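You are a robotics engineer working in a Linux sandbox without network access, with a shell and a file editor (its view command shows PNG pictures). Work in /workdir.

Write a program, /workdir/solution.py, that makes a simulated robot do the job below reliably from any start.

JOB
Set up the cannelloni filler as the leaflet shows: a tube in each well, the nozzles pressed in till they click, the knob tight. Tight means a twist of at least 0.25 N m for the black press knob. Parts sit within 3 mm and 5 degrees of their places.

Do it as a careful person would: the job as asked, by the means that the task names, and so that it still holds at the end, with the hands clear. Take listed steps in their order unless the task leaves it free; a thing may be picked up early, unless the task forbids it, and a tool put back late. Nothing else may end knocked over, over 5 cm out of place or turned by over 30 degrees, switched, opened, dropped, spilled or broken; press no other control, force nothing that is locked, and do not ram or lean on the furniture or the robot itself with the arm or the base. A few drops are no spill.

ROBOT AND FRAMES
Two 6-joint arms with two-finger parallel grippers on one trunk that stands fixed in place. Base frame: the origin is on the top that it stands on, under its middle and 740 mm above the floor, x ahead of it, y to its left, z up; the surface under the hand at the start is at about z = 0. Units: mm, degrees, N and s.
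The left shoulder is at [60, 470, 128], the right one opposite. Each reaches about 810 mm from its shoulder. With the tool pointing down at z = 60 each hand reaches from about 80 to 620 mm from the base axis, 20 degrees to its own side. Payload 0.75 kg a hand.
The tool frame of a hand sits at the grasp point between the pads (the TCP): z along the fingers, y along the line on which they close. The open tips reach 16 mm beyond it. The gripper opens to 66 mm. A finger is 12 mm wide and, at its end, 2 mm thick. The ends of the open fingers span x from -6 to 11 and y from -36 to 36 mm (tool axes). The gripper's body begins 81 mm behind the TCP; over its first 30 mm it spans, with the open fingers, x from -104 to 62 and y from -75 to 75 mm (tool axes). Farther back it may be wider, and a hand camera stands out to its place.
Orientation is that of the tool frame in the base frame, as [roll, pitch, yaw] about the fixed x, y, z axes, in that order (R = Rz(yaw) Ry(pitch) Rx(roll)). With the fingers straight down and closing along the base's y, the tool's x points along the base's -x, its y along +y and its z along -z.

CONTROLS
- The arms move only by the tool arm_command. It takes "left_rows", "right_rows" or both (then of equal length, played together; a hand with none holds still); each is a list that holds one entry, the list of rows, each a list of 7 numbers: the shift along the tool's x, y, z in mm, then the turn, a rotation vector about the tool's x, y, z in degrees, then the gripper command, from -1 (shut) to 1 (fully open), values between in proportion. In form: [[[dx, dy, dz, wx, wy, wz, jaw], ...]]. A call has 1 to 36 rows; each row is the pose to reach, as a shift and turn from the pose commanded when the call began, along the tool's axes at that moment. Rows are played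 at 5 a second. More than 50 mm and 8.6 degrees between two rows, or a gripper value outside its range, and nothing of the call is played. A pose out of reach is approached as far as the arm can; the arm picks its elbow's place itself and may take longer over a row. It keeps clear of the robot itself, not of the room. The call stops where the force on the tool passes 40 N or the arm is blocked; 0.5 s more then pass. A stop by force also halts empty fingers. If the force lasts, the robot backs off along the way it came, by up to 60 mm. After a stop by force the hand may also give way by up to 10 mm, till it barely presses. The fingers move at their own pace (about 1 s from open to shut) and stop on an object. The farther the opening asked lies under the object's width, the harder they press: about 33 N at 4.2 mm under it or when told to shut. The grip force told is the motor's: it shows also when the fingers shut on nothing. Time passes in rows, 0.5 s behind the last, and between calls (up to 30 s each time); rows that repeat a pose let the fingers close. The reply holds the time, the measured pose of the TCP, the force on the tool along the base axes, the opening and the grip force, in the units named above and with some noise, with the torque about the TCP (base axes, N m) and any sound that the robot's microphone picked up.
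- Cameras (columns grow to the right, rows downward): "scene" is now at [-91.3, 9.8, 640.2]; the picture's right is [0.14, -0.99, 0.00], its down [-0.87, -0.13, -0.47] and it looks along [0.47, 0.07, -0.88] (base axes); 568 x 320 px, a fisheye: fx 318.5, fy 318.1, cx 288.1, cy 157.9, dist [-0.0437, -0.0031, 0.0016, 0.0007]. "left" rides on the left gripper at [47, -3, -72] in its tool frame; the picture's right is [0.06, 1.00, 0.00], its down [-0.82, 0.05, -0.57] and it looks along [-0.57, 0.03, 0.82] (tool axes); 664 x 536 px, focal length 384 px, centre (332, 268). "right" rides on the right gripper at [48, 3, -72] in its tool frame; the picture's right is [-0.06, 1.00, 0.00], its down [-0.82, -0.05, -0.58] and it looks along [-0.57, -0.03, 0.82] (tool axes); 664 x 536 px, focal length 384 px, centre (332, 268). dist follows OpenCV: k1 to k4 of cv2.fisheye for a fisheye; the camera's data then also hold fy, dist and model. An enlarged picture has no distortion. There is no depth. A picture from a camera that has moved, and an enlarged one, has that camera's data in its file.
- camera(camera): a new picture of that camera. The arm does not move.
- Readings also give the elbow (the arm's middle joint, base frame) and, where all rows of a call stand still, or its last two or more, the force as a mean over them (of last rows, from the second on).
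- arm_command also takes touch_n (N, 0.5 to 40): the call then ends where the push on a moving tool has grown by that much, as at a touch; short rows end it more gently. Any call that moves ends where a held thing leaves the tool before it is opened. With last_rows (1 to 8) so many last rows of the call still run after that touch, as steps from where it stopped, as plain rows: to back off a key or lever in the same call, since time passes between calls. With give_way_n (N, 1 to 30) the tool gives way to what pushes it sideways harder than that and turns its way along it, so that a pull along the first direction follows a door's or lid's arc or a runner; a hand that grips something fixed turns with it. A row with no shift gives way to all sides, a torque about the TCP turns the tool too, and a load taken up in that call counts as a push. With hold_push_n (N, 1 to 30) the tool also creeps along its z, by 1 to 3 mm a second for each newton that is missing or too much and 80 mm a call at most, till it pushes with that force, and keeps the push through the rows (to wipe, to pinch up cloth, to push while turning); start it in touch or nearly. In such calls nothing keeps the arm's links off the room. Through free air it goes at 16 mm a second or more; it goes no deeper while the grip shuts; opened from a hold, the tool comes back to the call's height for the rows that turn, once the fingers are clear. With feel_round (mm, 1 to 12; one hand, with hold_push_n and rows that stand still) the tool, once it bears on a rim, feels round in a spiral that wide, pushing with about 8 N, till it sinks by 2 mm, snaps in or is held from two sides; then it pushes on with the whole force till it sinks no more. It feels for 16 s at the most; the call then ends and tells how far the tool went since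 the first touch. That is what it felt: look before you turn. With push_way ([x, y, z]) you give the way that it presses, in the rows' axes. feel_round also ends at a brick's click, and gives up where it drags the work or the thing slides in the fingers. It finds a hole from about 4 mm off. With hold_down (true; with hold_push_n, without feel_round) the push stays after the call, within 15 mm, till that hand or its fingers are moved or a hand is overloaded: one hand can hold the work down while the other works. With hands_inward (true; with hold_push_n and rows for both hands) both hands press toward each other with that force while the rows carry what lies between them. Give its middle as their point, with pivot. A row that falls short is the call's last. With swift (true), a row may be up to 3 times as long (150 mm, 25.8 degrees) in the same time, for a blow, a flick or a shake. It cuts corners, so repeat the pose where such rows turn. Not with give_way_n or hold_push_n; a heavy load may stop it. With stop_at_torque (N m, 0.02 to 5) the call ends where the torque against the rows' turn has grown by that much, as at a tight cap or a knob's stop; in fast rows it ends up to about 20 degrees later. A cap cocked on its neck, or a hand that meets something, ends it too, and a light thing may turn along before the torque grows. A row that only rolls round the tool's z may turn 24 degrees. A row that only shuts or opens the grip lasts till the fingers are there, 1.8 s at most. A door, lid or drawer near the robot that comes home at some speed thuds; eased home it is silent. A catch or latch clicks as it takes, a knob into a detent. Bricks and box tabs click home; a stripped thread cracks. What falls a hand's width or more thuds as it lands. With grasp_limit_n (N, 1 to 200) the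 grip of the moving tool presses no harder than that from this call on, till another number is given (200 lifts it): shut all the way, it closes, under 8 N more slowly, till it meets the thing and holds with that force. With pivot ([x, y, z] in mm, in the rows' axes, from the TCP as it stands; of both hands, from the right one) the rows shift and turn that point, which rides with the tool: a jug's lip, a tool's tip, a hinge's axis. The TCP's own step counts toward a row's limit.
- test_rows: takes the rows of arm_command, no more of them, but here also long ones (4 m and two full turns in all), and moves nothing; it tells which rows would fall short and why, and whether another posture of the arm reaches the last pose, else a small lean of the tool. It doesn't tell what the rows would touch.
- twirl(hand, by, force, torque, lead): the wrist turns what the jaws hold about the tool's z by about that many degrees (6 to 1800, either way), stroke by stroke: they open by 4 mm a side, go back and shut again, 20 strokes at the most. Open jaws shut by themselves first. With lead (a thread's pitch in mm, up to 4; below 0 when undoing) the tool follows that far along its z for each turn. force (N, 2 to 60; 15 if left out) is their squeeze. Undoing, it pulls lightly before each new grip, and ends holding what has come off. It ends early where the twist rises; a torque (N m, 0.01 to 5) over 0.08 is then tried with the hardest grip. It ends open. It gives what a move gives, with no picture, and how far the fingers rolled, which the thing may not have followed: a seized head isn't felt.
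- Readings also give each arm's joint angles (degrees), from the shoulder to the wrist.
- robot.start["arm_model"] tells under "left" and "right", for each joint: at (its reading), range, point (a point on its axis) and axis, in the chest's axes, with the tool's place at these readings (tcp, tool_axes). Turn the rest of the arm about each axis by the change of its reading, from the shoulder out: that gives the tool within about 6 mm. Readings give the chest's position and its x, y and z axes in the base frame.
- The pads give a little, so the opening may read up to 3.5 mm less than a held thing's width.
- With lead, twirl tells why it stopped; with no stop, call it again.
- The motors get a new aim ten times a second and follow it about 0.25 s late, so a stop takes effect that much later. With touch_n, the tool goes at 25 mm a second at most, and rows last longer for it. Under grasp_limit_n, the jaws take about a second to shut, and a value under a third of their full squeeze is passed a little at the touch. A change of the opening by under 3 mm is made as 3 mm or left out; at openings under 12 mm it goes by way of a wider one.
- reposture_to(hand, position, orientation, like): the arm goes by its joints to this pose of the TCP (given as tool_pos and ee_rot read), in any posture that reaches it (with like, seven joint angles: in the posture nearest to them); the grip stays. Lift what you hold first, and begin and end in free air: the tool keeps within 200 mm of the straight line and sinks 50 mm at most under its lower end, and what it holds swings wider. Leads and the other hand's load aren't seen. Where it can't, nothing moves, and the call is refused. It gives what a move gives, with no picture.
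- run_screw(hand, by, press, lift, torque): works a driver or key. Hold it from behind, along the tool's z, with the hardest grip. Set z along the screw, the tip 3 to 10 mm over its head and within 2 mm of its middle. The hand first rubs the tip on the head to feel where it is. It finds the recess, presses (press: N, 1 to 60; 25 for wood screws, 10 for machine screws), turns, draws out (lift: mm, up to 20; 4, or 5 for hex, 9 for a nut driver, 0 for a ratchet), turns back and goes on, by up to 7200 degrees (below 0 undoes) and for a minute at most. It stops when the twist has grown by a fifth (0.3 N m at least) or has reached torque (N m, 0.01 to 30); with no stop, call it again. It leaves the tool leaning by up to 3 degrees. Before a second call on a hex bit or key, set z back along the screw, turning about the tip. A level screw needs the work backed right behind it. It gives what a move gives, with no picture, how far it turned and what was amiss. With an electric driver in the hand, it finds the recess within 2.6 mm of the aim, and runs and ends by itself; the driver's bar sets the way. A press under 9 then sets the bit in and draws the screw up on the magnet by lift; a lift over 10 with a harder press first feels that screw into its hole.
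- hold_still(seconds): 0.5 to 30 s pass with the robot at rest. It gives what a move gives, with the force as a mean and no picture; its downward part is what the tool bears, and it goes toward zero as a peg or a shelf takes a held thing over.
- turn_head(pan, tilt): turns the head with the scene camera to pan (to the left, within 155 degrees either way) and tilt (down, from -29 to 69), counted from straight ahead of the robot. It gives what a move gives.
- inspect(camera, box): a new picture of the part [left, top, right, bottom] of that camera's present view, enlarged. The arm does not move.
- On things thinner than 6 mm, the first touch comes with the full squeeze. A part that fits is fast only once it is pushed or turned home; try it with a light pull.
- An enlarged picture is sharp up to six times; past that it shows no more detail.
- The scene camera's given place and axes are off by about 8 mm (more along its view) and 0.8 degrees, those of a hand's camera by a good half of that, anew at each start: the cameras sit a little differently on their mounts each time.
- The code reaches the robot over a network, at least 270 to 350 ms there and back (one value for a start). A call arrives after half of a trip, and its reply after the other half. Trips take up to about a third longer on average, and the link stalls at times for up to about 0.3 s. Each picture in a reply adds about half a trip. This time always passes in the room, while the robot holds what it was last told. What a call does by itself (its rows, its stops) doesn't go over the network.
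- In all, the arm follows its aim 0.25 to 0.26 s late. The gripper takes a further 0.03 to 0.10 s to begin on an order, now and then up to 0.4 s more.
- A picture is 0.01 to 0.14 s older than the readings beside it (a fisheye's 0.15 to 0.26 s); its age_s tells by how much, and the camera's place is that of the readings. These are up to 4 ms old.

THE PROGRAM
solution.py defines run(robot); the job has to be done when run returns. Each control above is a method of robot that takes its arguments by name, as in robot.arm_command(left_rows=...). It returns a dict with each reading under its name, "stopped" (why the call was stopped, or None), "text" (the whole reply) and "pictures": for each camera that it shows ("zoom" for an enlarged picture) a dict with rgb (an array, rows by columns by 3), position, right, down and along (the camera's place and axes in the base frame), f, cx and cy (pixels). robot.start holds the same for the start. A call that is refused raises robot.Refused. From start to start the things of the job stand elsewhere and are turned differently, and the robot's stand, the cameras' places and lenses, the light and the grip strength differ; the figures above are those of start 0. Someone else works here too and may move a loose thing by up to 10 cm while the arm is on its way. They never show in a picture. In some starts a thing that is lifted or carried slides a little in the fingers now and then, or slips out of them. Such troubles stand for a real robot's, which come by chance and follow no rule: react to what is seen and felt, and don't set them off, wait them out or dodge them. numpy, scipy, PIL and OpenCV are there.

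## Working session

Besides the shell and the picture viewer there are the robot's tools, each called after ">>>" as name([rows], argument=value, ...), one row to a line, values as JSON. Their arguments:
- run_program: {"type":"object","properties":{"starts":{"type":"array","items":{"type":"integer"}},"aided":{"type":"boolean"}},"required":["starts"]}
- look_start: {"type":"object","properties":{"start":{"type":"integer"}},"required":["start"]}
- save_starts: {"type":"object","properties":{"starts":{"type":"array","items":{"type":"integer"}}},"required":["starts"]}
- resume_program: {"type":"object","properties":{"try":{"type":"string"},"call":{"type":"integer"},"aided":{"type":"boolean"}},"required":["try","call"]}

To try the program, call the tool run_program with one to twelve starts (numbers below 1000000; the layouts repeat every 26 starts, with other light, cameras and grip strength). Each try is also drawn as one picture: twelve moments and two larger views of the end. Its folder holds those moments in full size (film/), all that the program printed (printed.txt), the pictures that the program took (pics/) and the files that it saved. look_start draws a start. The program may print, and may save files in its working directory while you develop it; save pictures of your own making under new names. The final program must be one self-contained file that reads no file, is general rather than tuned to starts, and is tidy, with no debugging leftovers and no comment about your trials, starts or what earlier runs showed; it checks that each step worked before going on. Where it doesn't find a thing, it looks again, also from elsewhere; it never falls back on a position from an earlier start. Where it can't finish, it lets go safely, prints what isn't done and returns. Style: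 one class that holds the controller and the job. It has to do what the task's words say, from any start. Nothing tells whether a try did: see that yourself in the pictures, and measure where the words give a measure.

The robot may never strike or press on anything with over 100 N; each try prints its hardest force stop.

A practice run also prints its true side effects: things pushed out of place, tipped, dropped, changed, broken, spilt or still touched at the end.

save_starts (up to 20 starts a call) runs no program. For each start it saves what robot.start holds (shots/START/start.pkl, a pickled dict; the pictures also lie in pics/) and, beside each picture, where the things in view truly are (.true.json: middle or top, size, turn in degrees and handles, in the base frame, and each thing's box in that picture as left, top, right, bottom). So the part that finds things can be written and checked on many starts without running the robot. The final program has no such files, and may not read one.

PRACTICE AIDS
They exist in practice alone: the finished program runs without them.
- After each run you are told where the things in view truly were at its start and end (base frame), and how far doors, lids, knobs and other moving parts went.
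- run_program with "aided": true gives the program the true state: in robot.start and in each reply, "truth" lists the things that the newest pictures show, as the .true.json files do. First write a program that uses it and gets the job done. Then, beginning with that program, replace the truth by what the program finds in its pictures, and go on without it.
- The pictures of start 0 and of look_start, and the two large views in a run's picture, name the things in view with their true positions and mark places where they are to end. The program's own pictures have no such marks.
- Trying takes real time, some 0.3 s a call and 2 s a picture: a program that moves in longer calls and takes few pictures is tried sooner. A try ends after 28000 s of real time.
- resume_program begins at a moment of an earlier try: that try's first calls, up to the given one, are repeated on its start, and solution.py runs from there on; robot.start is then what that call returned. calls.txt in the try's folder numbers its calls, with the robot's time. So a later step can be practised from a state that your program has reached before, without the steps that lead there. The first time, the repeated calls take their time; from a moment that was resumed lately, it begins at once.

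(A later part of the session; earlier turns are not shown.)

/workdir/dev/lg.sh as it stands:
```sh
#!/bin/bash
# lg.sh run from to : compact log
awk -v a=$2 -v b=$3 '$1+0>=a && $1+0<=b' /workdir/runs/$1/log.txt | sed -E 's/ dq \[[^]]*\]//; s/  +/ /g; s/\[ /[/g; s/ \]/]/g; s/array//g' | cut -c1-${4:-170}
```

```bash
cd /workdir && dev/lg.sh 015_start3 132 147 150; echo; awk '/ADVANCE barrel/,/ADVANCE knob/' runs/015_start3/log.txt | sed -E 's/ dq \[[^]]*\]//; s/  +/ /g; s/\[ /[/g; s/ \]/]/g; s/array//g' | cut -c1-130
```

```text
132 put/glide r 3 pad [281.6 -118.6 158.] err [0.1 0.2 -0.2] F [1.3 0.8 2.1] w 22.6 33.1
132 skew 4.0
133 lower/nudge r 6 pad [282. -118.1 145.3] err [-0.3 -0.1 0.] F [-4.8 -3.5 0.] w 22.6 33.1
134 lower/glide r 6 pad [281.7 -117.8 125.6] err [0.2 1. 1.8] F [1.8 0.4 4.9] w 22.6 33.1
135 press/push r 4 pad [280.8 -116.8 124.5] err [-0.7 2. 0.8] F [1.5 1.2 11.3] w 22.6 32.6
136 press/push r 4 pad [280.6 -116. 124.2] err [-0.9 2.8 0.5] F [-0.6 -1.7 15.9] w 22.6 32.7
137 press/push r 4 pad [280.5 -115.9 124.1] err [-1. 2.9 0.4] F [3.3 1.2 22.4] w 22.6 33.1
138 press/push r 4 pad [280.5 -115.9 124.1] err [-1. 2.9 0.3] F [0.2 -0.4 21.9] w 22.6 32.9
139 press/push r 4 pad [280.5 -115.9 124.] err [-1. 2.9 0.2] F [2.6 2.4 27.8] w 22.6 33.2
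140 press/push r 4 pad [280.5 -115.9 124.] err [-1. 2.9 0.2] F [1. 0.5 30.4] w 22.6 33.7
141 press/push r 4 pad [280.5 -116. 123.9] err [-1. 2.8 0.1] F [1.8 1.6 35.1] w 22.6 33.3
142 TEXT arm_command stopped in row 4 (right hand): the force on the tool passed its limit at 40 N (the readings are from after the stop); the command
142 press/push r 4 pad [280.2 -115.4 124.5] err [0. 0. 0.] F [-0.6 -0.8 2.7] w 22.6 32.7
142 SETBACK Setback: the right arm was stopped: stopped in row 4 (right hand): the force on the tool passed its limit at 40 N (the readings are from a
142 RECOVER Setback: the right arm was stopped: stopped in row 4 (right hand): the force on the tool passed its limit at 40 N (the readings are from a
143 TEXT arm_command None stops so far: 1, the hardest at 40 N
143 lift/glide r 8 pad [280. -116.6 162.9] err [-0.2 -1.2 -4.2] F [0. 0.1 -4.3] w 22.6 32.8
144 TEXT arm_command None stops so far: 1, the hardest at 40 N
144 travel/cross r 35 pad [119.4 -157.6 35.2] err [-0.2 1.6 -3.1] F [0.7 2.5 2.5] w 22.6 33.2
145 TEXT reposture_to None stops so far: 1, the hardest at 40 N
145 restate right [53.2, 4.4, 0.0, 137.2, 58.8, 51.5, -128.8]
146 fit measure_grip nozzle share 0.75 n 38 [-0.2 -0. 0.3 -0.1 -0.4 -0.1]
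146 fit measure_grip nozzle share 0.75 n 40 [-0.3 -0. 0.3 0. -1.1 0.]
147 TEXT arm_command None stops so far: 1, the hardest at 40 N
147 lay/glide r 4 pad [120.3 -159. 24.8] err [0.5 0.6 4.4] F [0.9 0.4 4.2] w 22.6 33.2

296 ADVANCE barrel cpu 49 wall 695
296 PLAN barrel 0.2s ('right', ([269.5, -493.6, 0.5]), 'tilt 10', 'cost 8.1', 'slot', ([0., 0., 8.]))
297 TEXT arm_command None stops so far: 1, the hardest at 40 N
297 travel/cross r 21 pad [332.4 -463.9 89.4] err [-0.2 1. 2.4] F [1.6 -0.2 2.9] w 26.4 0.0
298 fit refit barrel share 0.90 n 86 [-0.6 2.7 0.2 0.4 -0.1 2.]
299 TEXT arm_command None stops so far: 1, the hardest at 40 N
299 pick/glide r 4 pad [331.1 -459.9 67.6] err [0.6 -0.1 -1.1] F [1. 0.3 2.1] w 26.4 0.1
300 TEXT arm_command None stops so far: 1, the hardest at 40 N
300 pick/glide r 6 pad [329. -456.9 41.7] err [0.6 -0.9 -1.4] F [1.9 -1. 3.6] w 26.4 0.0
301 TEXT arm_command None stops so far: 1, the hardest at 40 N
301 settle/nudge r 3 pad [328.6 -455.8 43.7] err [0.2 0.2 0.7] F [6.7 -0.4 -1.7] w 26.4 0.0
302 TEXT arm_command None stops so far: 1, the hardest at 40 N
302 pick/set_jaws r 3 pad [328.5 -455.7 43.7] err [-0.1 0.1 0.] F [3.1 0.3 -0.1] w 1.8 32.8
303 TEXT arm_command None stops so far: 1, the hardest at 40 N
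303 lift/glide r 6 pad [325.4 -456.2 67.] err [-3.2 -0.4 -1.7] F [-0.2 -0.2 -5.7] w 1.8 33.1
304 fit measure_grip barrel share 1.00 n 35 [-0.4 0.3 -0.4 0.1 -0. -0.1]
305 TEXT arm_command None stops so far: 1, the hardest at 40 N
306 TEXT arm_command None stops so far: 1, the hardest at 40 N
306 travel/cross r 42 pad [335.5 -157.5 251.6] err [-0.2 1.2 0.3] F [5.7 8.1 3.3] w 1.8 33.1
307 fit measure_grip barrel share 0.92 n 33 [0.1 0.2 -0.2 -0.9 0.4 -0.1]
307 fit measure_anchor disc share 0.95 n 127 [-0.4 0.4 -0.1 -0. -0. 0.]
308 TEXT arm_command None stops so far: 1, the hardest at 40 N
308 put/glide r 10 pad [335.7 -159.1 171.9] err [0.2 -1.1 -0.2] F [0.8 0.7 1.5] w 1.8 32.9
309 TEXT arm_command None stops so far: 1, the hardest at 40 N
309 settle/nudge r 3 pad [335. -157.6 170.3] err [-0.1 0.5 -1.6] F [-1. -2.7 -1.9] w 1.8 33.3
310 TEXT arm_command None stops so far: 1, the hardest at 40 N
310 lower/nudge r 5 pad [336.6 -157.3 163.7] err [0.6 -0. 3.6] F [-6.1 -8.3 -0.6] w 1.9 32.8
311 TEXT arm_command None stops so far: 1, the hardest at 40 N
311 lower/nudge r 3 pad [336.7 -157.4 163.4] err [0.7 -0.2 3.8] F [-5.4 -6.2 1.7] w 1.9 33.0
312 fit measure_grip barrel share 0.93 n 38 [-0.9 0.5 0.2 -0.1 -0.2 -0.2]
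313 TEXT arm_command None stops so far: 1, the hardest at 40 N
313 let_go/set_jaws r 3 pad [337.1 -157.4 160.7] err [1.1 -0.2 1.1] F [-2.7 -5.7 -2.6] w 13.0 0.1
314 TEXT arm_command None stops so far: 1, the hardest at 40 N
314 let_go/glide r 7 pad [329.3 -159.4 204.4] err [-0.3 -1.6 0.2] F [0.6 0.7 -4.4] w 13.0 0.2
315 fit check barrel share 0.86 n 49 [1.9 -0.5 2.2 -0.2 0.3 -0.]
315 ADVANCE piston cpu 50 wall 737
315 PLAN piston 0.2s ('right', ([406.5, -283.5, 0.3]), 'tilt 25', 'cost 7.2', 'slot', ([0., 0., 140.]))
316 TEXT arm_command None stops so far: 1, the hardest at 40 N
317 TEXT arm_command None stops so far: 1, the hardest at 40 N
317 travel/cross r 43 pad [418.5 -299.4 73.5] err [2.5 0.5 1.4] F [2.5 0.5 2.9] w 47.8 0.0
318 fit refit piston share 1.00 n 138 [0.6 0.5 1.2 0.1 0.1 -0.]
319 TEXT arm_command None stops so far: 1, the hardest at 40 N
319 pick/glide r 4 pad [412.2 -293.1 54.6] err [-0.4 -0.6 -1.4] F [1.3 0.4 2.8] w 47.8 0.0
320 TEXT arm_command None stops so far: 1, the hardest at 40 N
320 pick/glide r 6 pad [407.9 -282.5 33.7] err [0.8 0.4 1.3] F [2.4 1.3 2.5] w 47.8 0.0
321 TEXT arm_command None stops so far: 1, the hardest at 40 N
321 settle/nudge r 3 pad [405.9 -283.2 30.5] err [-1.3 -0.2 -2.] F [3.7 1. 1.6] w 47.8 0.0
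322 TEXT arm_command None stops so far: 1, the hardest at 40 N
322 settle/nudge r 3 pad [406.6 -283.3 32.9] err [-0.5 -0.4 0.4] F [0.1 -0.1 -4.2] w 47.8 0.1
323 TEXT arm_command None stops so far: 1, the hardest at 40 N
323 pick/set_jaws r 3 pad [407.6 -282.7 34.7] err [1. 0.6 1.8] F [-0.6 0.5 -1.] w 28.3 33.3
324 TEXT arm_command None stops so far: 1, the hardest at 40 N
324 lift/glide r 6 pad [404.4 -284.1 56.2] err [-2.2 -0.7 -1.6] F [-0.1 0.2 -5.7] w 28.3 33.1
325 fit measure_grip piston share 0.95 n 91 [-0.3 0.1 0.5 -0.1 -0.2 -0.]
326 TEXT arm_command None stops so far: 1, the hardest at 40 N
326 travel/cross r 14 pad [322.4 -88.8 245.3] err [-0.9 2.4 -1.4] F [6.5 6.6 2.] w 28.3 32.7
327 fit measure_grip piston share 0.94 n 90 [-0.2 0. 0.3 0. -0. 0.]
327 fit measure_anchor base share 0.00 n 0 [0. 0. 0. 0. 0. 0.]
328 TEXT arm_command None stops so far: 1, the hardest at 40 N
328 put/glide r 3 pad [323.9 -92.6 238.9] err [0.6 -1.4 0.7] F [6. 6.8 2.1] w 28.3 32.8
329 TEXT arm_command None stops so far: 1, the hardest at 40 N
329 settle/nudge r 3 pad [324.6 -90.8 239.4] err [1.4 0.5 0.5] F [0. -1.2 -0.4] w 28.3 32.6
330 TEXT arm_command None stops so far: 1, the hardest at 40 N
330 settle/nudge r 3 pad [323.1 -91.1 239.1] err [0. 0.4 -0.3] F [6.8 5.8 0.6] w 28.3 33.0
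331 TEXT arm_command None stops so far: 1, the hardest at 40 N
331 lower/nudge r 6 pad [323.6 -92.1 224.7] err [-0.3 -1.6 -0.5] F [-0.5 -0.2 0.4] w 28.3 33.1
332 TEXT arm_command None stops so far: 1, the hardest at 40 N
332 lower/glide r 7 pad [322. -92.4 197.3] err [-1.3 -1.3 -1.6] F [6.5 7.1 1.] w 28.3 33.0
333 TEXT arm_command None stops so far: 1, the hardest at 40 N
333 lower/glide r 7 pad [322.7 -91.3 173.9] err [-0.6 -0.1 1.3] F [2.6 3.4 3.3] w 28.3 32.9
334 fit measure_grip piston share 0.97 n 71 [-0. 0.1 0. 0.1 0.1 0.]
335 TEXT arm_command None stops so far: 1, the hardest at 40 N
335 let_go/set_jaws r 3 pad [322.2 -90.9 173.5] err [-1.1 0.3 0.9] F [-0.9 0.2 0.9] w 39.4 0.1
336 TEXT arm_command None stops so far: 1, the hardest at 40 N
336 let_go/glide r 7 pad [324.2 -112.3 211.3] err [-2.1 -2.4 -2.1] F [0.4 0.4 -4.3] w 39.4 0.1
337 fit check piston share 1.00 n 113 [-0.4 -0.2 -0.7 0. 0.1 -0.]
337 ADVANCE knob cpu 51 wall 783
```

```bash
cd /workdir && wc -l src/*.py && cat src/1_geometry.py && cat src/3_arm.py
```

```text
  295 src/1_geometry.py
  204 src/2_vision.py
  263 src/3_arm.py
  241 src/4_see.py
  412 src/5_job.py
 1415 total
"""Sets up the cannelloni filler as its leaflet shows.

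The head camera finds the parts. Pictures of the filler's base calibrate both arms and their
cameras. Each part is then looked at from close by, picked up, measured in the grip, put in its
place and checked there. Lengths are in mm, angles in degrees, and poses are 4 x 4 matrices.
"""
from types import SimpleNamespace as Record

import cv2
import numpy as np
from scipy.spatial import ConvexHull
from scipy.spatial.transform import Rotation

X, Y, Z = 0, 1, 2
norm = np.linalg.norm


# ---- Poses. All of these also take stacks of their arguments.

def shift(x=0.0, y=0.0, z=0.0):
    offset = np.stack(np.broadcast_arrays(x, y, z), -1)
    pose = np.tile(np.eye(4), offset.shape[:-1] + (1, 1))
    pose[..., :3, 3] = offset
    return pose


def turn(axis, angle):
    angle = np.radians(np.asarray(angle, float))
    pose = np.tile(np.eye(4), angle.shape + (1, 1))
    i, j = (axis + 1) % 3, (axis + 2) % 3
    pose[..., i, i] = pose[..., j, j] = np.cos(angle)
    pose[..., j, i], pose[..., i, j] = np.sin(angle), -np.sin(angle)
    return pose


def inverse(pose):
    return np.linalg.inv(pose)


def twist(vector):
    """The pose given by a shift and a rotation vector."""
    vector = np.array(vector, float)
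    pose = shift(vector[..., 0], vector[..., 1], vector[..., 2])
    pose[..., :3, :3] = Rotation.from_rotvec(vector[..., 3:], degrees=True).as_matrix()
    return pose


def untwist(pose):
    rotation = Rotation.from_matrix(pose[..., :3, :3]).as_rotvec(degrees=True)
    return np.concatenate([pose[..., :3, 3], rotation], -1)


def apply(pose, points):
    moved = np.atleast_2d(points) @ pose[..., :3, :3].swapaxes(-1, -2) + pose[..., None, :3, 3]
    return moved if np.ndim(points) > 1 else moved[..., 0, :]


def tilt_of(pose):
    return np.degrees(np.arccos(np.clip(pose[..., 2, 2], -1, 1)))


# ---- The arms.

SIDE = {'left': -1.0, 'right': 1.0}
UPPER_ARM, FOREARM, HAND = np.array([59.6, 0.0, 300.0]), 300.0, 199.65
STRAIGHT = np.degrees(np.arctan2(UPPER_ARM[X], UPPER_ARM[Z]))  # the elbow's angle when the arm is stretched
JOINT_RANGE = np.array([[-100, 100], [-60, 68], [20, 165], [-110, 110], [15, 122], [-171, 171]], float)
CAMERA_MOUNT = {'left': twist([47.2, -2.3, -70.5, -28.15, -26.45, 83.65]),
                'right': twist([47.1, 3.7, -71.8, -26.9, -28.55, 90.2])}
PAD = np.array([2.5, 0.0, 12.0])  # where the fingers touch what they hold, in the tool frame
FULL_OPENING = 66.0


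def shoulder(hand):
    return np.array([60.0, -470.0 * SIDE[hand], 128.0])


def links(hand, q):
    """Poses of the upper arm, the forearm, the wrist and the tool at the joint angles q."""
    side = SIDE[hand]
    upper = shift(*shoulder(hand)) @ turn(Z, side * q[..., 0]) @ turn(Y, q[..., 1])
    fore = upper @ shift(*UPPER_ARM) @ turn(Y, q[..., 2])
    wrist = fore @ shift(z=FOREARM) @ turn(Z, side * q[..., 3]) @ turn(Y, q[..., 4])
    return upper, fore, wrist, wrist @ turn(Z, side * q[..., 5]) @ shift(z=HAND)


def forward(hand, q):
    return links(hand, q)[3]


def backward(hand, tool, least=0.0):
    """Joint angles for a pose of the tool. Out of reach, the arm points at it with the elbow at its least angle."""
    side, length = SIDE[hand], norm(UPPER_ARM)
    w = tool[..., :3, 3] - HAND * tool[..., :3, 2] - shoulder(hand)
    yaw = np.degrees(np.arctan2(w[..., 1], w[..., 0]))
    bend = np.arccos(np.clip(((w * w).sum(-1) - length ** 2 - FOREARM ** 2) / (2 * length * FOREARM), -1, 1))
    bend = np.maximum(bend, np.radians(least - STRAIGHT))
    pitch = np.arctan2(np.hypot(w[..., 0], w[..., 1]), w[..., 2]) \
        - np.arctan2(FOREARM * np.sin(bend), length + FOREARM * np.cos(bend))
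    q2, q3 = np.degrees(pitch) - STRAIGHT, np.degrees(bend) + STRAIGHT
    m = (turn(Z, yaw) @ turn(Y, q2 + q3)).swapaxes(-1, -2) @ tool
    q4 = np.degrees(np.arctan2(m[..., 1, 2], m[..., 0, 2]))
    q6 = np.degrees(np.arctan2(m[..., 2, 1], -m[..., 2, 0]))
    return np.stack([side * yaw, q2, q3, side * q4, tilt_of(m), side * q6], -1)


def joint_margin(q):
    return np.minimum(q - JOINT_RANGE[:, 0], JOINT_RANGE[:, 1] - q).min(-1)


def gravity_load(hand, q):
    """The torque (N m) that the arm's own weight puts on each joint."""
    def energy(q):
        upper, fore, wrist, _ = links(hand, q)
        return 9.81e-3 * (0.8 * apply(upper, 0.6 * UPPER_ARM) + 0.7 * apply(fore, [0, 0, 150])
                          + 0.8 * apply(wrist, [0, 0, 90]))[..., Z]
    q = q[..., None, :]
    return (energy(q - 0.5 * np.eye(6)) - energy(q + 0.5 * np.eye(6))) / np.radians(1)


# ---- Shapes. Each has edges for the cameras, and solids that hide things and can be hit.

def circle(r, z, x=0.0, y=0.0, lobe=0.0):
    count = int(np.clip(2 * r, 24, 96)) if not lobe else 64
    a = (np.arange(count) + 0.5) * 2 * np.pi / count
    radius, slope = r + lobe * np.cos(8 * a), -8 * lobe * np.sin(8 * a)
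    out, round_ = np.c_[np.cos(a), np.sin(a), 0 * a], np.c_[-np.sin(a), np.cos(a), 0 * a]
    return np.c_[[x, y, z] + radius[:, None] * out, round_ + (slope / radius)[:, None] * out]


def line(a, b, count):
    a, b = np.array(a, float), np.array(b, float)
    t = (np.arange(count)[:, None] + 0.5) / count
    return np.c_[a + t * (b - a), np.tile((b - a) / norm(b - a), (count, 1))]


def loop(corners, count):
    return np.vstack([line(a, b, count) for a, b in zip(corners, np.roll(corners, -1, 0))])


def six(r):
    return [(r * np.cos(k * np.pi / 3), r * np.sin(k * np.pi / 3)) for k in range(6)]


def box(x0, x1, y0, y1, z0, z1):
    return np.array([(x, y, z) for z in (z0, z1) for x, y in ((x0, y0), (x1, y0), (x1, y1), (x0, y1))], float)


def make_shape(edges=(), cones=(), solids=(), hulls=(), **traits):
    """cones: (x, y, z0, r0, z1, r1); solids: rings (x, y, r_in, r_out, z0, z1); hulls: their corners."""
    skin = [np.array(corners, float) for corners in hulls]
    for x, y, _, r, z0, z1 in solids:
        heights = np.linspace(z0, z1, 2 + int((z1 - z0) / 20))
        skin += [circle(r, z, x, y)[::3, :3] for z in heights]
    skin = np.vstack(skin)
    middle = (skin.min(0) + skin.max(0)) / 2
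    traits.setdefault('middle', np.array([0, 0, middle[Z]]))
    return Record(edges=np.vstack([np.zeros((0, 6)), *edges]), cones=cones, skin=skin, centre=middle,
                  radius=norm(skin - middle, axis=1).max(), solids=np.array(solids, float).reshape(-1, 6),
                  hulls=[np.unique(ConvexHull(c).equations.round(6), axis=0) for c in hulls], **traits)


def pipe(r_in, r_out, height, **traits):
    return make_shape([circle(r, z) for r in (r_in, r_out) for z in (0, height)],
                      [(0, 0, 0, r_out, height, r_out)], [(0, 0, r_in, r_out, 0, height)], **traits)


def distance(shape, points):
    """How far the points, given in the shape's frame, lie outside it."""
    x, y, r_in, r_out, z0, z1 = shape.solids.T[:, :, None]
    r = np.hypot(points[:, X] - x, points[:, Y] - y)
    across = np.maximum(r - r_out, np.where(r_in > 0, r_in - r, -r_out))
    along = np.maximum(z0 - points[:, Z], points[:, Z] - z1)
    gaps = np.where((across > 0) & (along > 0), np.hypot(across, along), np.maximum(across, along))
    return np.vstack([gaps] + [(points @ h[:, :3].T + h[:, 3]).max(1) for h in shape.hulls]).min(0)


def hides(shape, points, eye, grow):
    """Which of the points the shape, grown a little, hides from the eye (all in its frame)."""
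    ray = eye - points
    ray[abs(ray) < 1e-6] = 1e-6
    x, y, r_in, r_out, z0, z1 = shape.solids.T[:, :, None]
    a, b = (z0 - grow - points[:, Z]) / ray[:, Z], (z1 + grow - points[:, Z]) / ray[:, Z]
    t0, t1 = np.maximum(np.minimum(a, b), 0), np.minimum(np.maximum(a, b), 1)
    dx, dy = points[:, X] - x, points[:, Y] - y
    nearest = np.clip(-(dx * ray[:, X] + dy * ray[:, Y]) / (ray[:, X] ** 2 + ray[:, Y] ** 2), t0, t1)
    r0, r1, r_min = (np.hypot(dx + t * ray[:, X], dy + t * ray[:, Y]) for t in (t0, t1, nearest))
    hidden = ((t1 > t0) & (r_min < r_out + grow) & (np.maximum(r0, r1) > r_in - grow)).any(0)
    for planes in shape.hulls:
        speed = ray @ planes[:, :3].T
        t = (grow - planes[:, 3] - points @ planes[:, :3].T) / np.where(abs(speed) < 1e-9, 1e-9, speed)
        hidden |= np.where(speed < 0, t, 0).max(1).clip(0) < np.where(speed >= 0, t, 1).min(1).clip(None, 1)
    return hidden


FINGER_TIP = np.array([(x, y, 17) for x in (-3, 7.5) for y in (0, 2.5)]
                      + [(x, y, -20) for x in (-16, 15) for y in (3.6, 18)])
FINGER_ROOT = np.vstack([FINGER_TIP[4:], [(x, y, z) for x, z in ((-33, -45), (27, -40), (-33, -70), (25, -70))
                                          for y in (5, 26)]])


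def fingers(opening):
    edges, hulls = [], []
    for side in (-1, 1):
        def put(points):
            return (np.array(points) + [0, opening / 2, 0]) * [1, side, 1]
        edges += [line(*put([(7.15, 1.63, 17.93), (14.89, 17.82, -20)]), 24),
                  line(*put([(1.84, -0.1, 16.9), (-1.81, -0.13, 16.88)]), 6),
                  line(*put([(-2.79, -0.02, 15.77), (-15.79, 3.62, -20)]), 24)]
        hulls += [put(FINGER_TIP), put(FINGER_ROOT)]
    return make_shape(edges, hulls=hulls)


WELL_CIRCLE, WELL_TOP, ROD_TOP = 50.0, 30.0, 199.0
BLOCK = box(-46, 46, -67.5, 67.5, 0, 35)
SHEET = apply(turn(Y, 30.4), box(0, 4, -211.5, 211.5, 0, 302))

# colour: as the cameras see it. count: how many there are. spin: the turn about its axis after
# which it looks the same (0: any). rests: the ways it can lie, as the axis' tilt and the middle's height.
SHAPES = {
    'base': make_shape(
        [circle(r, WELL_TOP, x, y) for x, y in six(WELL_CIRCLE) for r in (16.4, 19.6)]
        + [circle(87.9, 14.1), circle(89.75, 11.5), circle(89.75, 1.9)],
        [(x, y, 19, 19.6, WELL_TOP, 19.6) for x, y in six(WELL_CIRCLE)],
        [(x, y, 16.4, 19.6, 14, WELL_TOP) for x, y in six(WELL_CIRCLE)]
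        + [(0, 0, 0, 89.75, 1.9, 11.5), (0, 0, 0, 87.9, 1.9, 14.1), (0, 0, 0, 8, 14, 149), (0, 0, 0, 5, 149, ROD_TOP)],
        colour='blue', count=1, spin=60, rests=[(0, 20)], middle=np.array([0, 0, 20.0]),
        marks=np.array([(x, y, 26) for x, y in six(33) + six(67)])),
    'leaflet': make_shape(
        [line(SHEET[0], SHEET[3], 60), line(SHEET[0], SHEET[4], 60), line(SHEET[3], SHEET[7], 60)],
        hulls=[np.vstack([SHEET, SHEET * [1, 1, 0]])], colour='pale', count=1, spin=360, rests=[(0, 0)],
        middle=np.zeros(3), marks=apply(turn(Y, 30.4), [(0, y, 20) for y in range(-195, 200, 30)])),
    'block': make_shape(
        [loop(BLOCK[4:], 16), loop(BLOCK[:4], 10)] + [circle(8.7, 35, x, y)[::2] for x in (-25, 25) for y in (-45.5, 0, 45.5)],
        hulls=[BLOCK], colour='pale', count=1, spin=180, rests=[(0, 17.5)],
        marks=np.array([(x, y, 35) for x in (-40, 0, 40) for y in (-60, -23, 23, 60)])),
    'disc': make_shape(
        [circle(78, 0), circle(78, 15), circle(72, 15), circle(16, 30), loop([(x, y, 30) for x, y in six(8.3)], 4)]
        + [circle(8.35, 8, x, y) for x, y in six(WELL_CIRCLE)], [(0, 0, 0, 78, 15, 78)],
        [(0, 0, 7.2, 78, 0, 8), (0, 0, 72, 78, 0, 15), (0, 0, 7.2, 16, 0, 30)],
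        colour='pale', count=1, spin=60, rests=[(0, 15)],
        marks=np.array([(x, y, 8) for x, y in six(30) + six(68)])),
    'piston': make_shape(
        [circle(66, 0), circle(66, 8), circle(15, 40), circle(5.6, 40)], [(0, 0, 0, 66, 8, 66), (0, 0, 10, 15, 40, 15)],
        [(0, 0, 5.6, 66, 0, 8), (0, 0, 5.6, 15, 0, 40)], colour='blue', count=1, spin=0, rests=[(0, 20)],
        marks=np.array([(x, y, 8) for x, y in six(25) + six(58)])),
    'barrel': make_shape(
        [circle(r, z) for r, z in ((66.8, 55), (71, 55), (71, 0))], [], [(0, 0, 66.8, 71, 0, 55)],
        colour='pale', count=1, spin=0, rests=[(0, 27.5), (90, 71)], marks=circle(69, 54)[::6, :3], clear=True),
    'tube': pipe(11.55, 14, 90, colour='pale', count=6, spin=0, rests=[(0, 45), (90, 14)],
                 marks=np.array([(x, y, z) for x, y in six(7)[::2] for z in (8, 30, 50, 70)])),
    'sleeve': pipe(8.7, 14, 96, colour='black', count=1, spin=0, rests=[(0, 48), (90, 14)],
                   marks=np.array([(x, y, z) for x, y in six(7)[::2] for z in (8, 35, 60, 88)])),
    'nozzle': make_shape(
        [circle(5.5, 0), circle(12, 28), circle(12, 42), circle(8, 43)],
        [(0, 0, 0, 5.5, 18, 8.2), (0, 0, 18, 8.2, 28, 8.2), (0, 0, 28, 12, 42, 12)],
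        [(0, 0, 4, 5.5, 0, 9), (0, 0, 4, 6.8, 9, 18), (0, 0, 4, 8.2, 18, 28), (0, 0, 8, 12, 28, 42.5)],
        colour='red', count=6, spin=0, rests=[(77, 10.3), (180, 21.5)], middle=np.array([0, 0, 21.5]),
        marks=np.array([(x, y, z) for r, z in ((2, 4), (4, 14), (5, 24), (9, 36)) for x, y in six(r)[::2]])),
    'knob': make_shape(
        [circle(19.8, 19, lobe=1.1), circle(19.8, 0, lobe=1.1), circle(4.6, 19)], [], [(0, 0, 4.6, 19.6, 0, 19)],
        colour='black', count=1, spin=45, rests=[(0, 9.5)],
        marks=np.array([(x, y, z) for x, y in six(13) for z in (4, 16)])),
}
ARM_BASE = make_shape(solids=[(0, 0, 0, 75, 0, 160), (0, 0, 0, 108, 0, 22)], hulls=[box(-220, 0, -60, 60, 0, 70)])
ARM_LINKS = [make_shape(hulls=[box(*size)]) for size in
             ((-35, 75, -38, 38, -30, 335), (-35, 35, -35, 35, -30, 335), (-45, 45, -45, 45, 0, 70), (-130, 65, -80, 80, -135, 18))]
HEAD_POLE = make_shape(solids=[(0, 0, 0, 52, 0, 70)],
                       hulls=[np.vstack([box(-25, 25, -22, 22, 0, 1), box(-150, -85, -22, 22, 540, 541)])])


def stuffed(*size):
    """Balls (x, y, z, radius) that fill a box, with its corners."""
    corners = box(*size)
    r = np.ptp(corners, axis=0).min() / 2
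    axes = [np.linspace(a + r, b - r, 1 + int(np.ceil((b - a - 2 * r) / (1.3 * r)))) for a, b in zip(size[::2], size[1::2])]
    centres = np.stack(np.meshgrid(*axes), -1).reshape(-1, 3)
    return np.vstack([np.c_[centres, np.full(len(centres), r)], np.c_[corners, np.zeros(8)]])


def hand_balls(opening):
    """The gripper with its camera and wrist as balls in the tool frame."""
    ends = [np.vstack([end, (end[:2] + end[2:]) / 2]) for end in (FINGER_TIP[:4], FINGER_TIP[4:])]
    tip = np.vstack([ends[0] + t * (ends[1] - ends[0]) for t in (0, 0.15, 0.3, 0.5, 0.75, 1)] + [FINGER_ROOT[4:]])
    finger = np.vstack([np.c_[tip, np.zeros(len(tip))], [(x, 15, z, 11) for x in (-20, -3, 14) for z in (-40, -58)]])
    finger = finger + [0, opening / 2, 0, 0]
    return np.vstack([finger, finger * [1, -1, 1, 1], stuffed(-35, 27, -78, 78, -105, -72), stuffed(37, 62, -11, 11, -90, -66),
                      stuffed(-104, -35, -25, 25, -125, -81), stuffed(-130, -35, -25, 25, -145, -100),
                      [(-12, 0, z, 42) for z in (-125, -160, -200)]])


def through(waypoints, count):
    """Samples of the straight pieces between waypoints, count to a piece."""
    pieces = [np.linspace(a, b, count + 1)[1:] for a, b in zip(waypoints, waypoints[1:])]
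    return np.vstack([waypoints[0], *pieces])


# ---- The job.

STEPS = ('tube', 'sleeve', 'disc', 'nozzle', 'barrel', 'piston', 'knob')

# height, aside: where the pads hold the part. width: its width there. slack: how much wider the
# fingers open for it. tilts: leans of the hand from the part's axis, the best first. force: of the grip.
# seat: the height of its foot in its place. entry: the height at which it meets what guides it there.
PARTS = {
    'tube': Record(height=76, aside=0, width=28, slack=16, tilts=(30, 22, 38, 45, 12, 55, -50), force=7, seat=14, entry=WELL_TOP),
    'sleeve': Record(height=87, aside=0, width=28, slack=16, tilts=(45, 50, 40, 56), force=15, seat=14, entry=ROD_TOP),
    'disc': Record(height=21, aside=0, width=32, slack=18, tilts=(30, 24, 35, 18, 42, -25, -35), force=200, seat=110, entry=ROD_TOP),
    'nozzle': Record(height=38.5, aside=0, width=24, slack=14, tilts=(33, 39, 45, 52, -52), force=200, seat=90, entry=118),
    'barrel': Record(height=42, aside=69, width=4.2, slack=22, tilts=(10, 0, 20, -10, 30), force=200, seat=118, entry=125),
    'piston': Record(height=31, aside=0, width=30, slack=18, tilts=(25, 18, 32, 10, 40, -20, -30), force=200, seat=140, entry=ROD_TOP),
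    'knob': Record(height=7, aside=0, width=40, slack=16, tilts=(0,), force=20, seat=180, entry=ROD_TOP),
}
RELAY_TILTS = (77, 62, -77, -62, 90, -90, 45, 30, 15, 0, -15, 110, 130)
AZIMUTHS = np.arange(0, 360, 10.0)

# The joints give by SAG (degrees per N m, and at no load) and stick within FRICTION of their aim.
SAG = np.array([[0, 0.16, 0, 0.84, 0, 0], [0, 0, 0.45, 0, 0, 0]])
FRICTION = np.array([[0, 0.07, 0, 0, 0, 0], [0.12, 0.24, 0.33, 0.18, 0.26, 0.2]])
COMPLIANCE = np.array([0.25, 0.27, 0.27, 0.7, 0.3, 4.0])  # degrees per N m of a push
PARKED = np.array([9.0, -5.0, 82.0, 0.0, 103.0, 9.0])
STANDOFF = 45.0


class Filler:
    """The controller of both arms, and the job that they do."""

    def __init__(self, robot):
        self.robot, self.reply = robot, robot.start
        self.arms = [Record(hand=hand, offset=np.zeros(6), stand=np.zeros(3), mount=CAMERA_MOUNT[hand], bias=np.zeros(6),
                            way=np.zeros(6), order=None, goal=None, known=False, opening=FULL_OPENING, held=None, grip=None)
                     for hand in SIDE]
        self.things = []
        self.base = self.first_base = None
        self.table = np.array([-60.0, 700.0, -700.0, 700.0])
        self.head_error = np.eye(4)
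        self.evidence = []
        self.sounds = ''
        for arm in self.arms:
            self.guess_order(arm)

    # ---- Where an arm is.

    def reading(self, arm):
        """The joint angles that the motors tell."""
        pose = shift(*self.reply[arm.hand + '_tool_pos'])
        pose[:3, :3] = Rotation.from_euler('xyz', self.reply[arm.hand + '_ee_rot'], degrees=True).as_matrix()
        return backward(arm.hand, pose)

    def joints(self, arm):
        return self.reading(arm) + arm.offset

    def tool(self, arm, q=None):
        return shift(*arm.stand) @ forward(arm.hand, self.joints(arm) if q is None else q)

    def solve(self, arm, tool, least=0.0):
        return backward(arm.hand, shift(*-arm.stand) @ tool, least)

    def width(self, arm):
        return self.reply[arm.hand + '_grip_width']

    # ---- Moving an arm.

    def order_for(self, arm, q, way):
        """The joint angles to ask for, so that soft, sticky joints that come that way end at q."""
        load = gravity_load(arm.hand, q)
        return q - arm.offset - SAG[0] * load - SAG[1] + way * (FRICTION[0] * abs(load) + FRICTION[1])

    def guess_order(self, arm):
        """Takes up the commanded pose from the readings, when it isn't known."""
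        arm.goal, arm.way, arm.bias, arm.known = self.joints(arm), np.zeros(6), np.zeros(6), False
        arm.order = self.order_for(arm, arm.goal, arm.way)

    def restate_order(self, arm):
        """Makes the commanded pose known again, with the elbow bent the usual way."""
        pose = forward(arm.hand, arm.order)
        angles = Rotation.from_matrix(pose[:3, :3]).as_euler('xyz', degrees=True)
        self.reply = self.robot.reposture_to(hand=arm.hand, position=pose[:3, 3].tolist(), orientation=angles.tolist(),
                                             like=np.insert(arm.order, 2, 0).tolist())
        arm.known = True

    def trim(self, arm):
        """Counts the next moves from where the arm has come to rest, not from where it was sent."""
        arm.goal = self.joints(arm)
        arm.bias = arm.order - self.order_for(arm, arm.goal, arm.way)

    def send(self, arm, orders, **options):
        """Plays joint orders as rows. A call that is stopped, or a lost part, is a setback."""
        jaw = 2 * arm.opening / FULL_OPENING - 1
        orders = np.vstack([arm.order, orders])
        poses = forward(arm.hand, orders)
        steps = untwist(inverse(poses[:-1]) @ poses[1:])
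        pieces = 1 + np.maximum(norm(steps[:, :3], axis=1) / 47, norm(steps[:, 3:], axis=1) / 8).astype(int)
        orders = np.vstack([np.linspace(a, b, n + 1)[1:] for a, b, n in zip(orders, orders[1:], pieces)])
        for part in np.array_split(orders, 1 + (len(orders) - 1) // 36):
            steps = untwist(inverse(forward(arm.hand, arm.order)) @ forward(arm.hand, part)).round(4)
            rows = [step + [jaw] for step in steps.tolist()]
            self.reply = self.robot.arm_command(**{arm.hand + '_rows': [rows]}, **options)
            arm.order = part[-1]
            self.sounds += self.reply.get('heard') or ''
            if self.reply['stopped']:
                self.guess_order(arm)
                raise RuntimeError('the %s arm was stopped: %s' % (arm.hand, self.reply['stopped']))
            if self.reply[arm.hand + '_joint angles'][3] < STRAIGHT - 2:
                self.restate_order(arm)
            if arm.held and not self.holds(arm, arm.held):
                raise RuntimeError('the %s slipped out' % arm.held.kind)

    def holds(self, arm, thing):
        width = PARTS[thing.kind].width
        return max(width - 7, 0.6) < self.width(arm) < width + 4

    def follow(self, arm, waypoints, pace, **options):
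        """Goes through joint waypoints at about pace mm a row, starting and ending gently."""
        dense = through(np.vstack([arm.goal, waypoints]), 24 if len(np.atleast_2d(waypoints)) < 6 else 3)
        poses = forward(arm.hand, dense)
        steps = untwist(inverse(poses[:-1]) @ poses[1:])
        effort = np.max([norm(steps[:, :3], axis=1), 6 * norm(steps[:, 3:], axis=1), 4 * abs(np.diff(dense, axis=0)).max(1)], 0)
        effort *= np.interp(dense[1:, 2], [24, 36], [max(pace / 14, 1), 1])
        effort = np.r_[0, np.cumsum(effort + 1e-9)]
        count = int(np.ceil(effort[-1] / pace)) + 2
        speeds = np.minimum(np.minimum(np.arange(1, count + 1) / 1.5, np.arange(count, 0, -1) / 2.5), 1)
        marks = np.cumsum(speeds) / speeds.sum() * effort[-1]
        path = np.stack([np.interp(marks, effort, joint) for joint in dense.T], -1)
        ways = []
        for q in path:
            arm.way = np.where(abs(q - arm.goal) > 1e-3, np.sign(q - arm.goal), arm.way)
            arm.goal = q
            ways.append(arm.way)
        self.send(arm, self.order_for(arm, path, np.array(ways)) + arm.bias, **options)

    def glide(self, arm, tool, pace=12.0, **options):
        """Moves the tool in a straight line."""
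        start = self.tool(arm, arm.goal)
        path = self.solve(arm, start @ twist(np.linspace(0, 1, 9)[1:, None] * untwist(inverse(start) @ tool)), 17)
        self.follow(arm, np.clip(path - arm.offset, *(JOINT_RANGE + [-3, 3]).T) + arm.offset, pace, **options)

    def slopes(self, arm, point, q):
        """A point of the tool frame, and how many mm a degree of each joint moves it."""
        places = apply(self.tool(arm, q + 0.01 * np.eye(7, 6, -1)), point)
        return places[0], (places[1:] - places[0]) / 0.01

    def nudge(self, arm, point, target, pace=4.0, **options):
        """Brings a point of the tool frame to the target with the wrist left still: it moves in jumps."""
        q = arm.goal.copy()
        for _ in range(3):
            place, slopes = self.slopes(arm, point, q)
            q[:3] += np.linalg.solve(slopes[:3].T, target - place).clip(-6, 6)
            q[2] = max(q[2], 16 + arm.offset[2])
        self.follow(arm, np.where(abs(q - arm.goal) > [0.02, 0.06, 0.03, 1, 1, 1], q, arm.goal), pace, **options)

    def push(self, arm, point, force, rest):
        """Adds to the joint order of rest what makes a blocked point of the tool frame push with that force."""
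        torque = np.degrees(self.slopes(arm, point, arm.goal)[1]) @ force / 1000
        self.send(arm, np.linspace(arm.order, rest + COMPLIANCE * torque, 5)[1:])

    def settle(self, arm, point, target, across=0.7, along=1.5):
        """Nudges a point of the tool frame until it is within so many mm of the target, sideways and in height."""
        for _ in range(6):
            self.trim(arm)
            error = target - apply(self.tool(arm), point)
            if norm(error[:2]) < across and abs(error[Z]) < along:
                break
            self.nudge(arm, point, target - [0, 0, error[Z] * (abs(error[Z]) < along / 2)])
            across *= 1.1

    def set_jaws(self, arm, opening, **options):
        arm.opening = opening
        self.send(arm, np.tile(arm.order, (3, 1)), **options)

    # ---- Keeping clear of things.

    def robot_parts(self, arms):
        """The (shape, pose) pairs of the robot's stand and of the given arms, which are parked."""
        parts = [(HEAD_POLE, np.eye(4))] + [(ARM_BASE, shift(*shoulder(hand)[:2])) for hand in SIDE]
        for arm in arms:
            parts += zip(ARM_LINKS, links(arm.hand, PARKED + arm.offset))
        return parts

    def clearance(self, arm, q, opening, loaded=False):
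        """For each set of joint angles: the least gap of the arm (and its load) to all else, and the hand's lowest point."""
        _, fore, _, tool = (shift(*arm.stand) @ link for link in links(arm.hand, q))
        balls = hand_balls(opening)
        count = len(balls)
        if loaded:
            skin = apply(inverse(arm.grip), arm.held.shape.skin)
            balls = np.vstack([balls, np.c_[skin, np.zeros(len(skin))]])
        points = np.concatenate([apply(tool, balls[:, :3]), apply(fore, [(0, 0, z) for z in range(60, 300, 40)])], 1)
        radii = np.r_[balls[:, 3], np.full(6, 36.0)]
        heights = points[..., Z] - radii
        walls = np.minimum(self.table[1] - points[..., X], np.minimum(points[..., Y] - self.table[2], self.table[3] + 60 - points[..., Y]))
        gap = np.minimum(heights, walls - radii).min(1).clip(None, 30)
        obstacles = [(thing.shape, thing.pose) for thing in self.things if thing is not arm.held]
        low, high = points.min(1) - 60, points.max(1) + 60
        for shape, pose in obstacles + self.robot_parts([other for other in self.arms if other is not arm]):
            skin = apply(pose, shape.skin)
            near = np.flatnonzero((gap > -5) & (low < skin.max(0)).all(1) & (high > skin.min(0)).all(1))
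            outside = np.maximum(skin.min(0) - points[near], points[near] - skin.max(0)).max(2) - radii
            which, ball = np.nonzero(outside < gap[near, None])
            if len(which):
                np.minimum.at(gap, near[which], distance(shape, apply(inverse(pose), points[near[which], ball])) - radii[ball])
        return gap, heights[:, :count].min(1)

    def raised(self, arm, q, height):
        if not height:
            return q
        q = self.solve(arm, shift(z=height) @ self.tool(arm, q), 38)
        return np.clip(q - arm.offset, *JOINT_RANGE.T) + arm.offset

    def route(self, arm, end, opening):
        """Joint waypoints to the end that keep well clear of all things and above the loose ones."""
        start = arm.goal
        loose = [apply(thing.pose, thing.shape.skin)[:, Z].max() for thing in self.things
                 if thing.kind in PARTS and not thing.placed and thing is not arm.held]
        floor = max(loose + [45]) + 20
        end_gaps, end_heights = self.clearance(arm, np.array([start, end]), opening, bool(arm.held))
        lifts = sorted(((a, b) for a in (0, 35, 80, 140, 220) for b in (0, 35, 80, 140, 220)), key=sum)
        options = [[self.raised(arm, start, a), self.raised(arm, end, b)] for a, b in lifts]
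        dice = np.random.default_rng(0)
        for a, b in options * 3:
            middle = self.raised(arm, (a + b) / 2 + dice.normal(size=6) * [12, 8, 12, 15, 15, 25], dice.uniform(40, 200))
            options.append([a, middle, b])
        best = (-np.inf, None)
        for vias in options:
            waypoints = np.array([start, *vias, end])
            path = through(waypoints, 16)
            gaps, heights = self.clearance(arm, path, opening, bool(arm.held))
            along = np.r_[0, np.cumsum(4 * norm(np.diff(path, axis=0), axis=1))]
            from_ends = np.array([along, along[-1] - along])
            wanted = np.minimum((end_gaps[:, None] - 2 + 0.12 * from_ends).min(0), 22)
            above = np.minimum((end_heights[:, None] - 4 + 0.4 * from_ends).min(0), floor)
            spare = min((gaps - wanted).min(), 0.3 * (heights - above).min())
            if gaps.min() > min(end_gaps.min() - 2.5, 5) and spare > best[0]:
                best = (spare, waypoints[1:])
            if best[0] >= 0:
                break
        if best[1] is None:
            raise RuntimeError('no free way for the %s arm' % arm.hand)
        return best[1]

    def travel(self, arm, end, opening=None):
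        """Takes an arm to the joint angles by a free way, after parking the other one."""
        for other in self.arms:
            if other is not arm:
                self.park(other)
        self.cross(arm, end, opening)

    def cross(self, arm, end, opening=None):
        arm.goal, arm.bias = self.joints(arm), np.zeros(6)
        waypoints = self.route(arm, end, self.width(arm) if arm.held else max(arm.opening, opening or 0))
        arm.opening = opening or arm.opening
        self.follow(arm, waypoints, 40.0)
        if not arm.known:
            self.restate_order(arm)

    def park(self, arm):
        if abs(self.reading(arm) - PARKED).max() > 3:
            self.cross(arm, PARKED + arm.offset)
```

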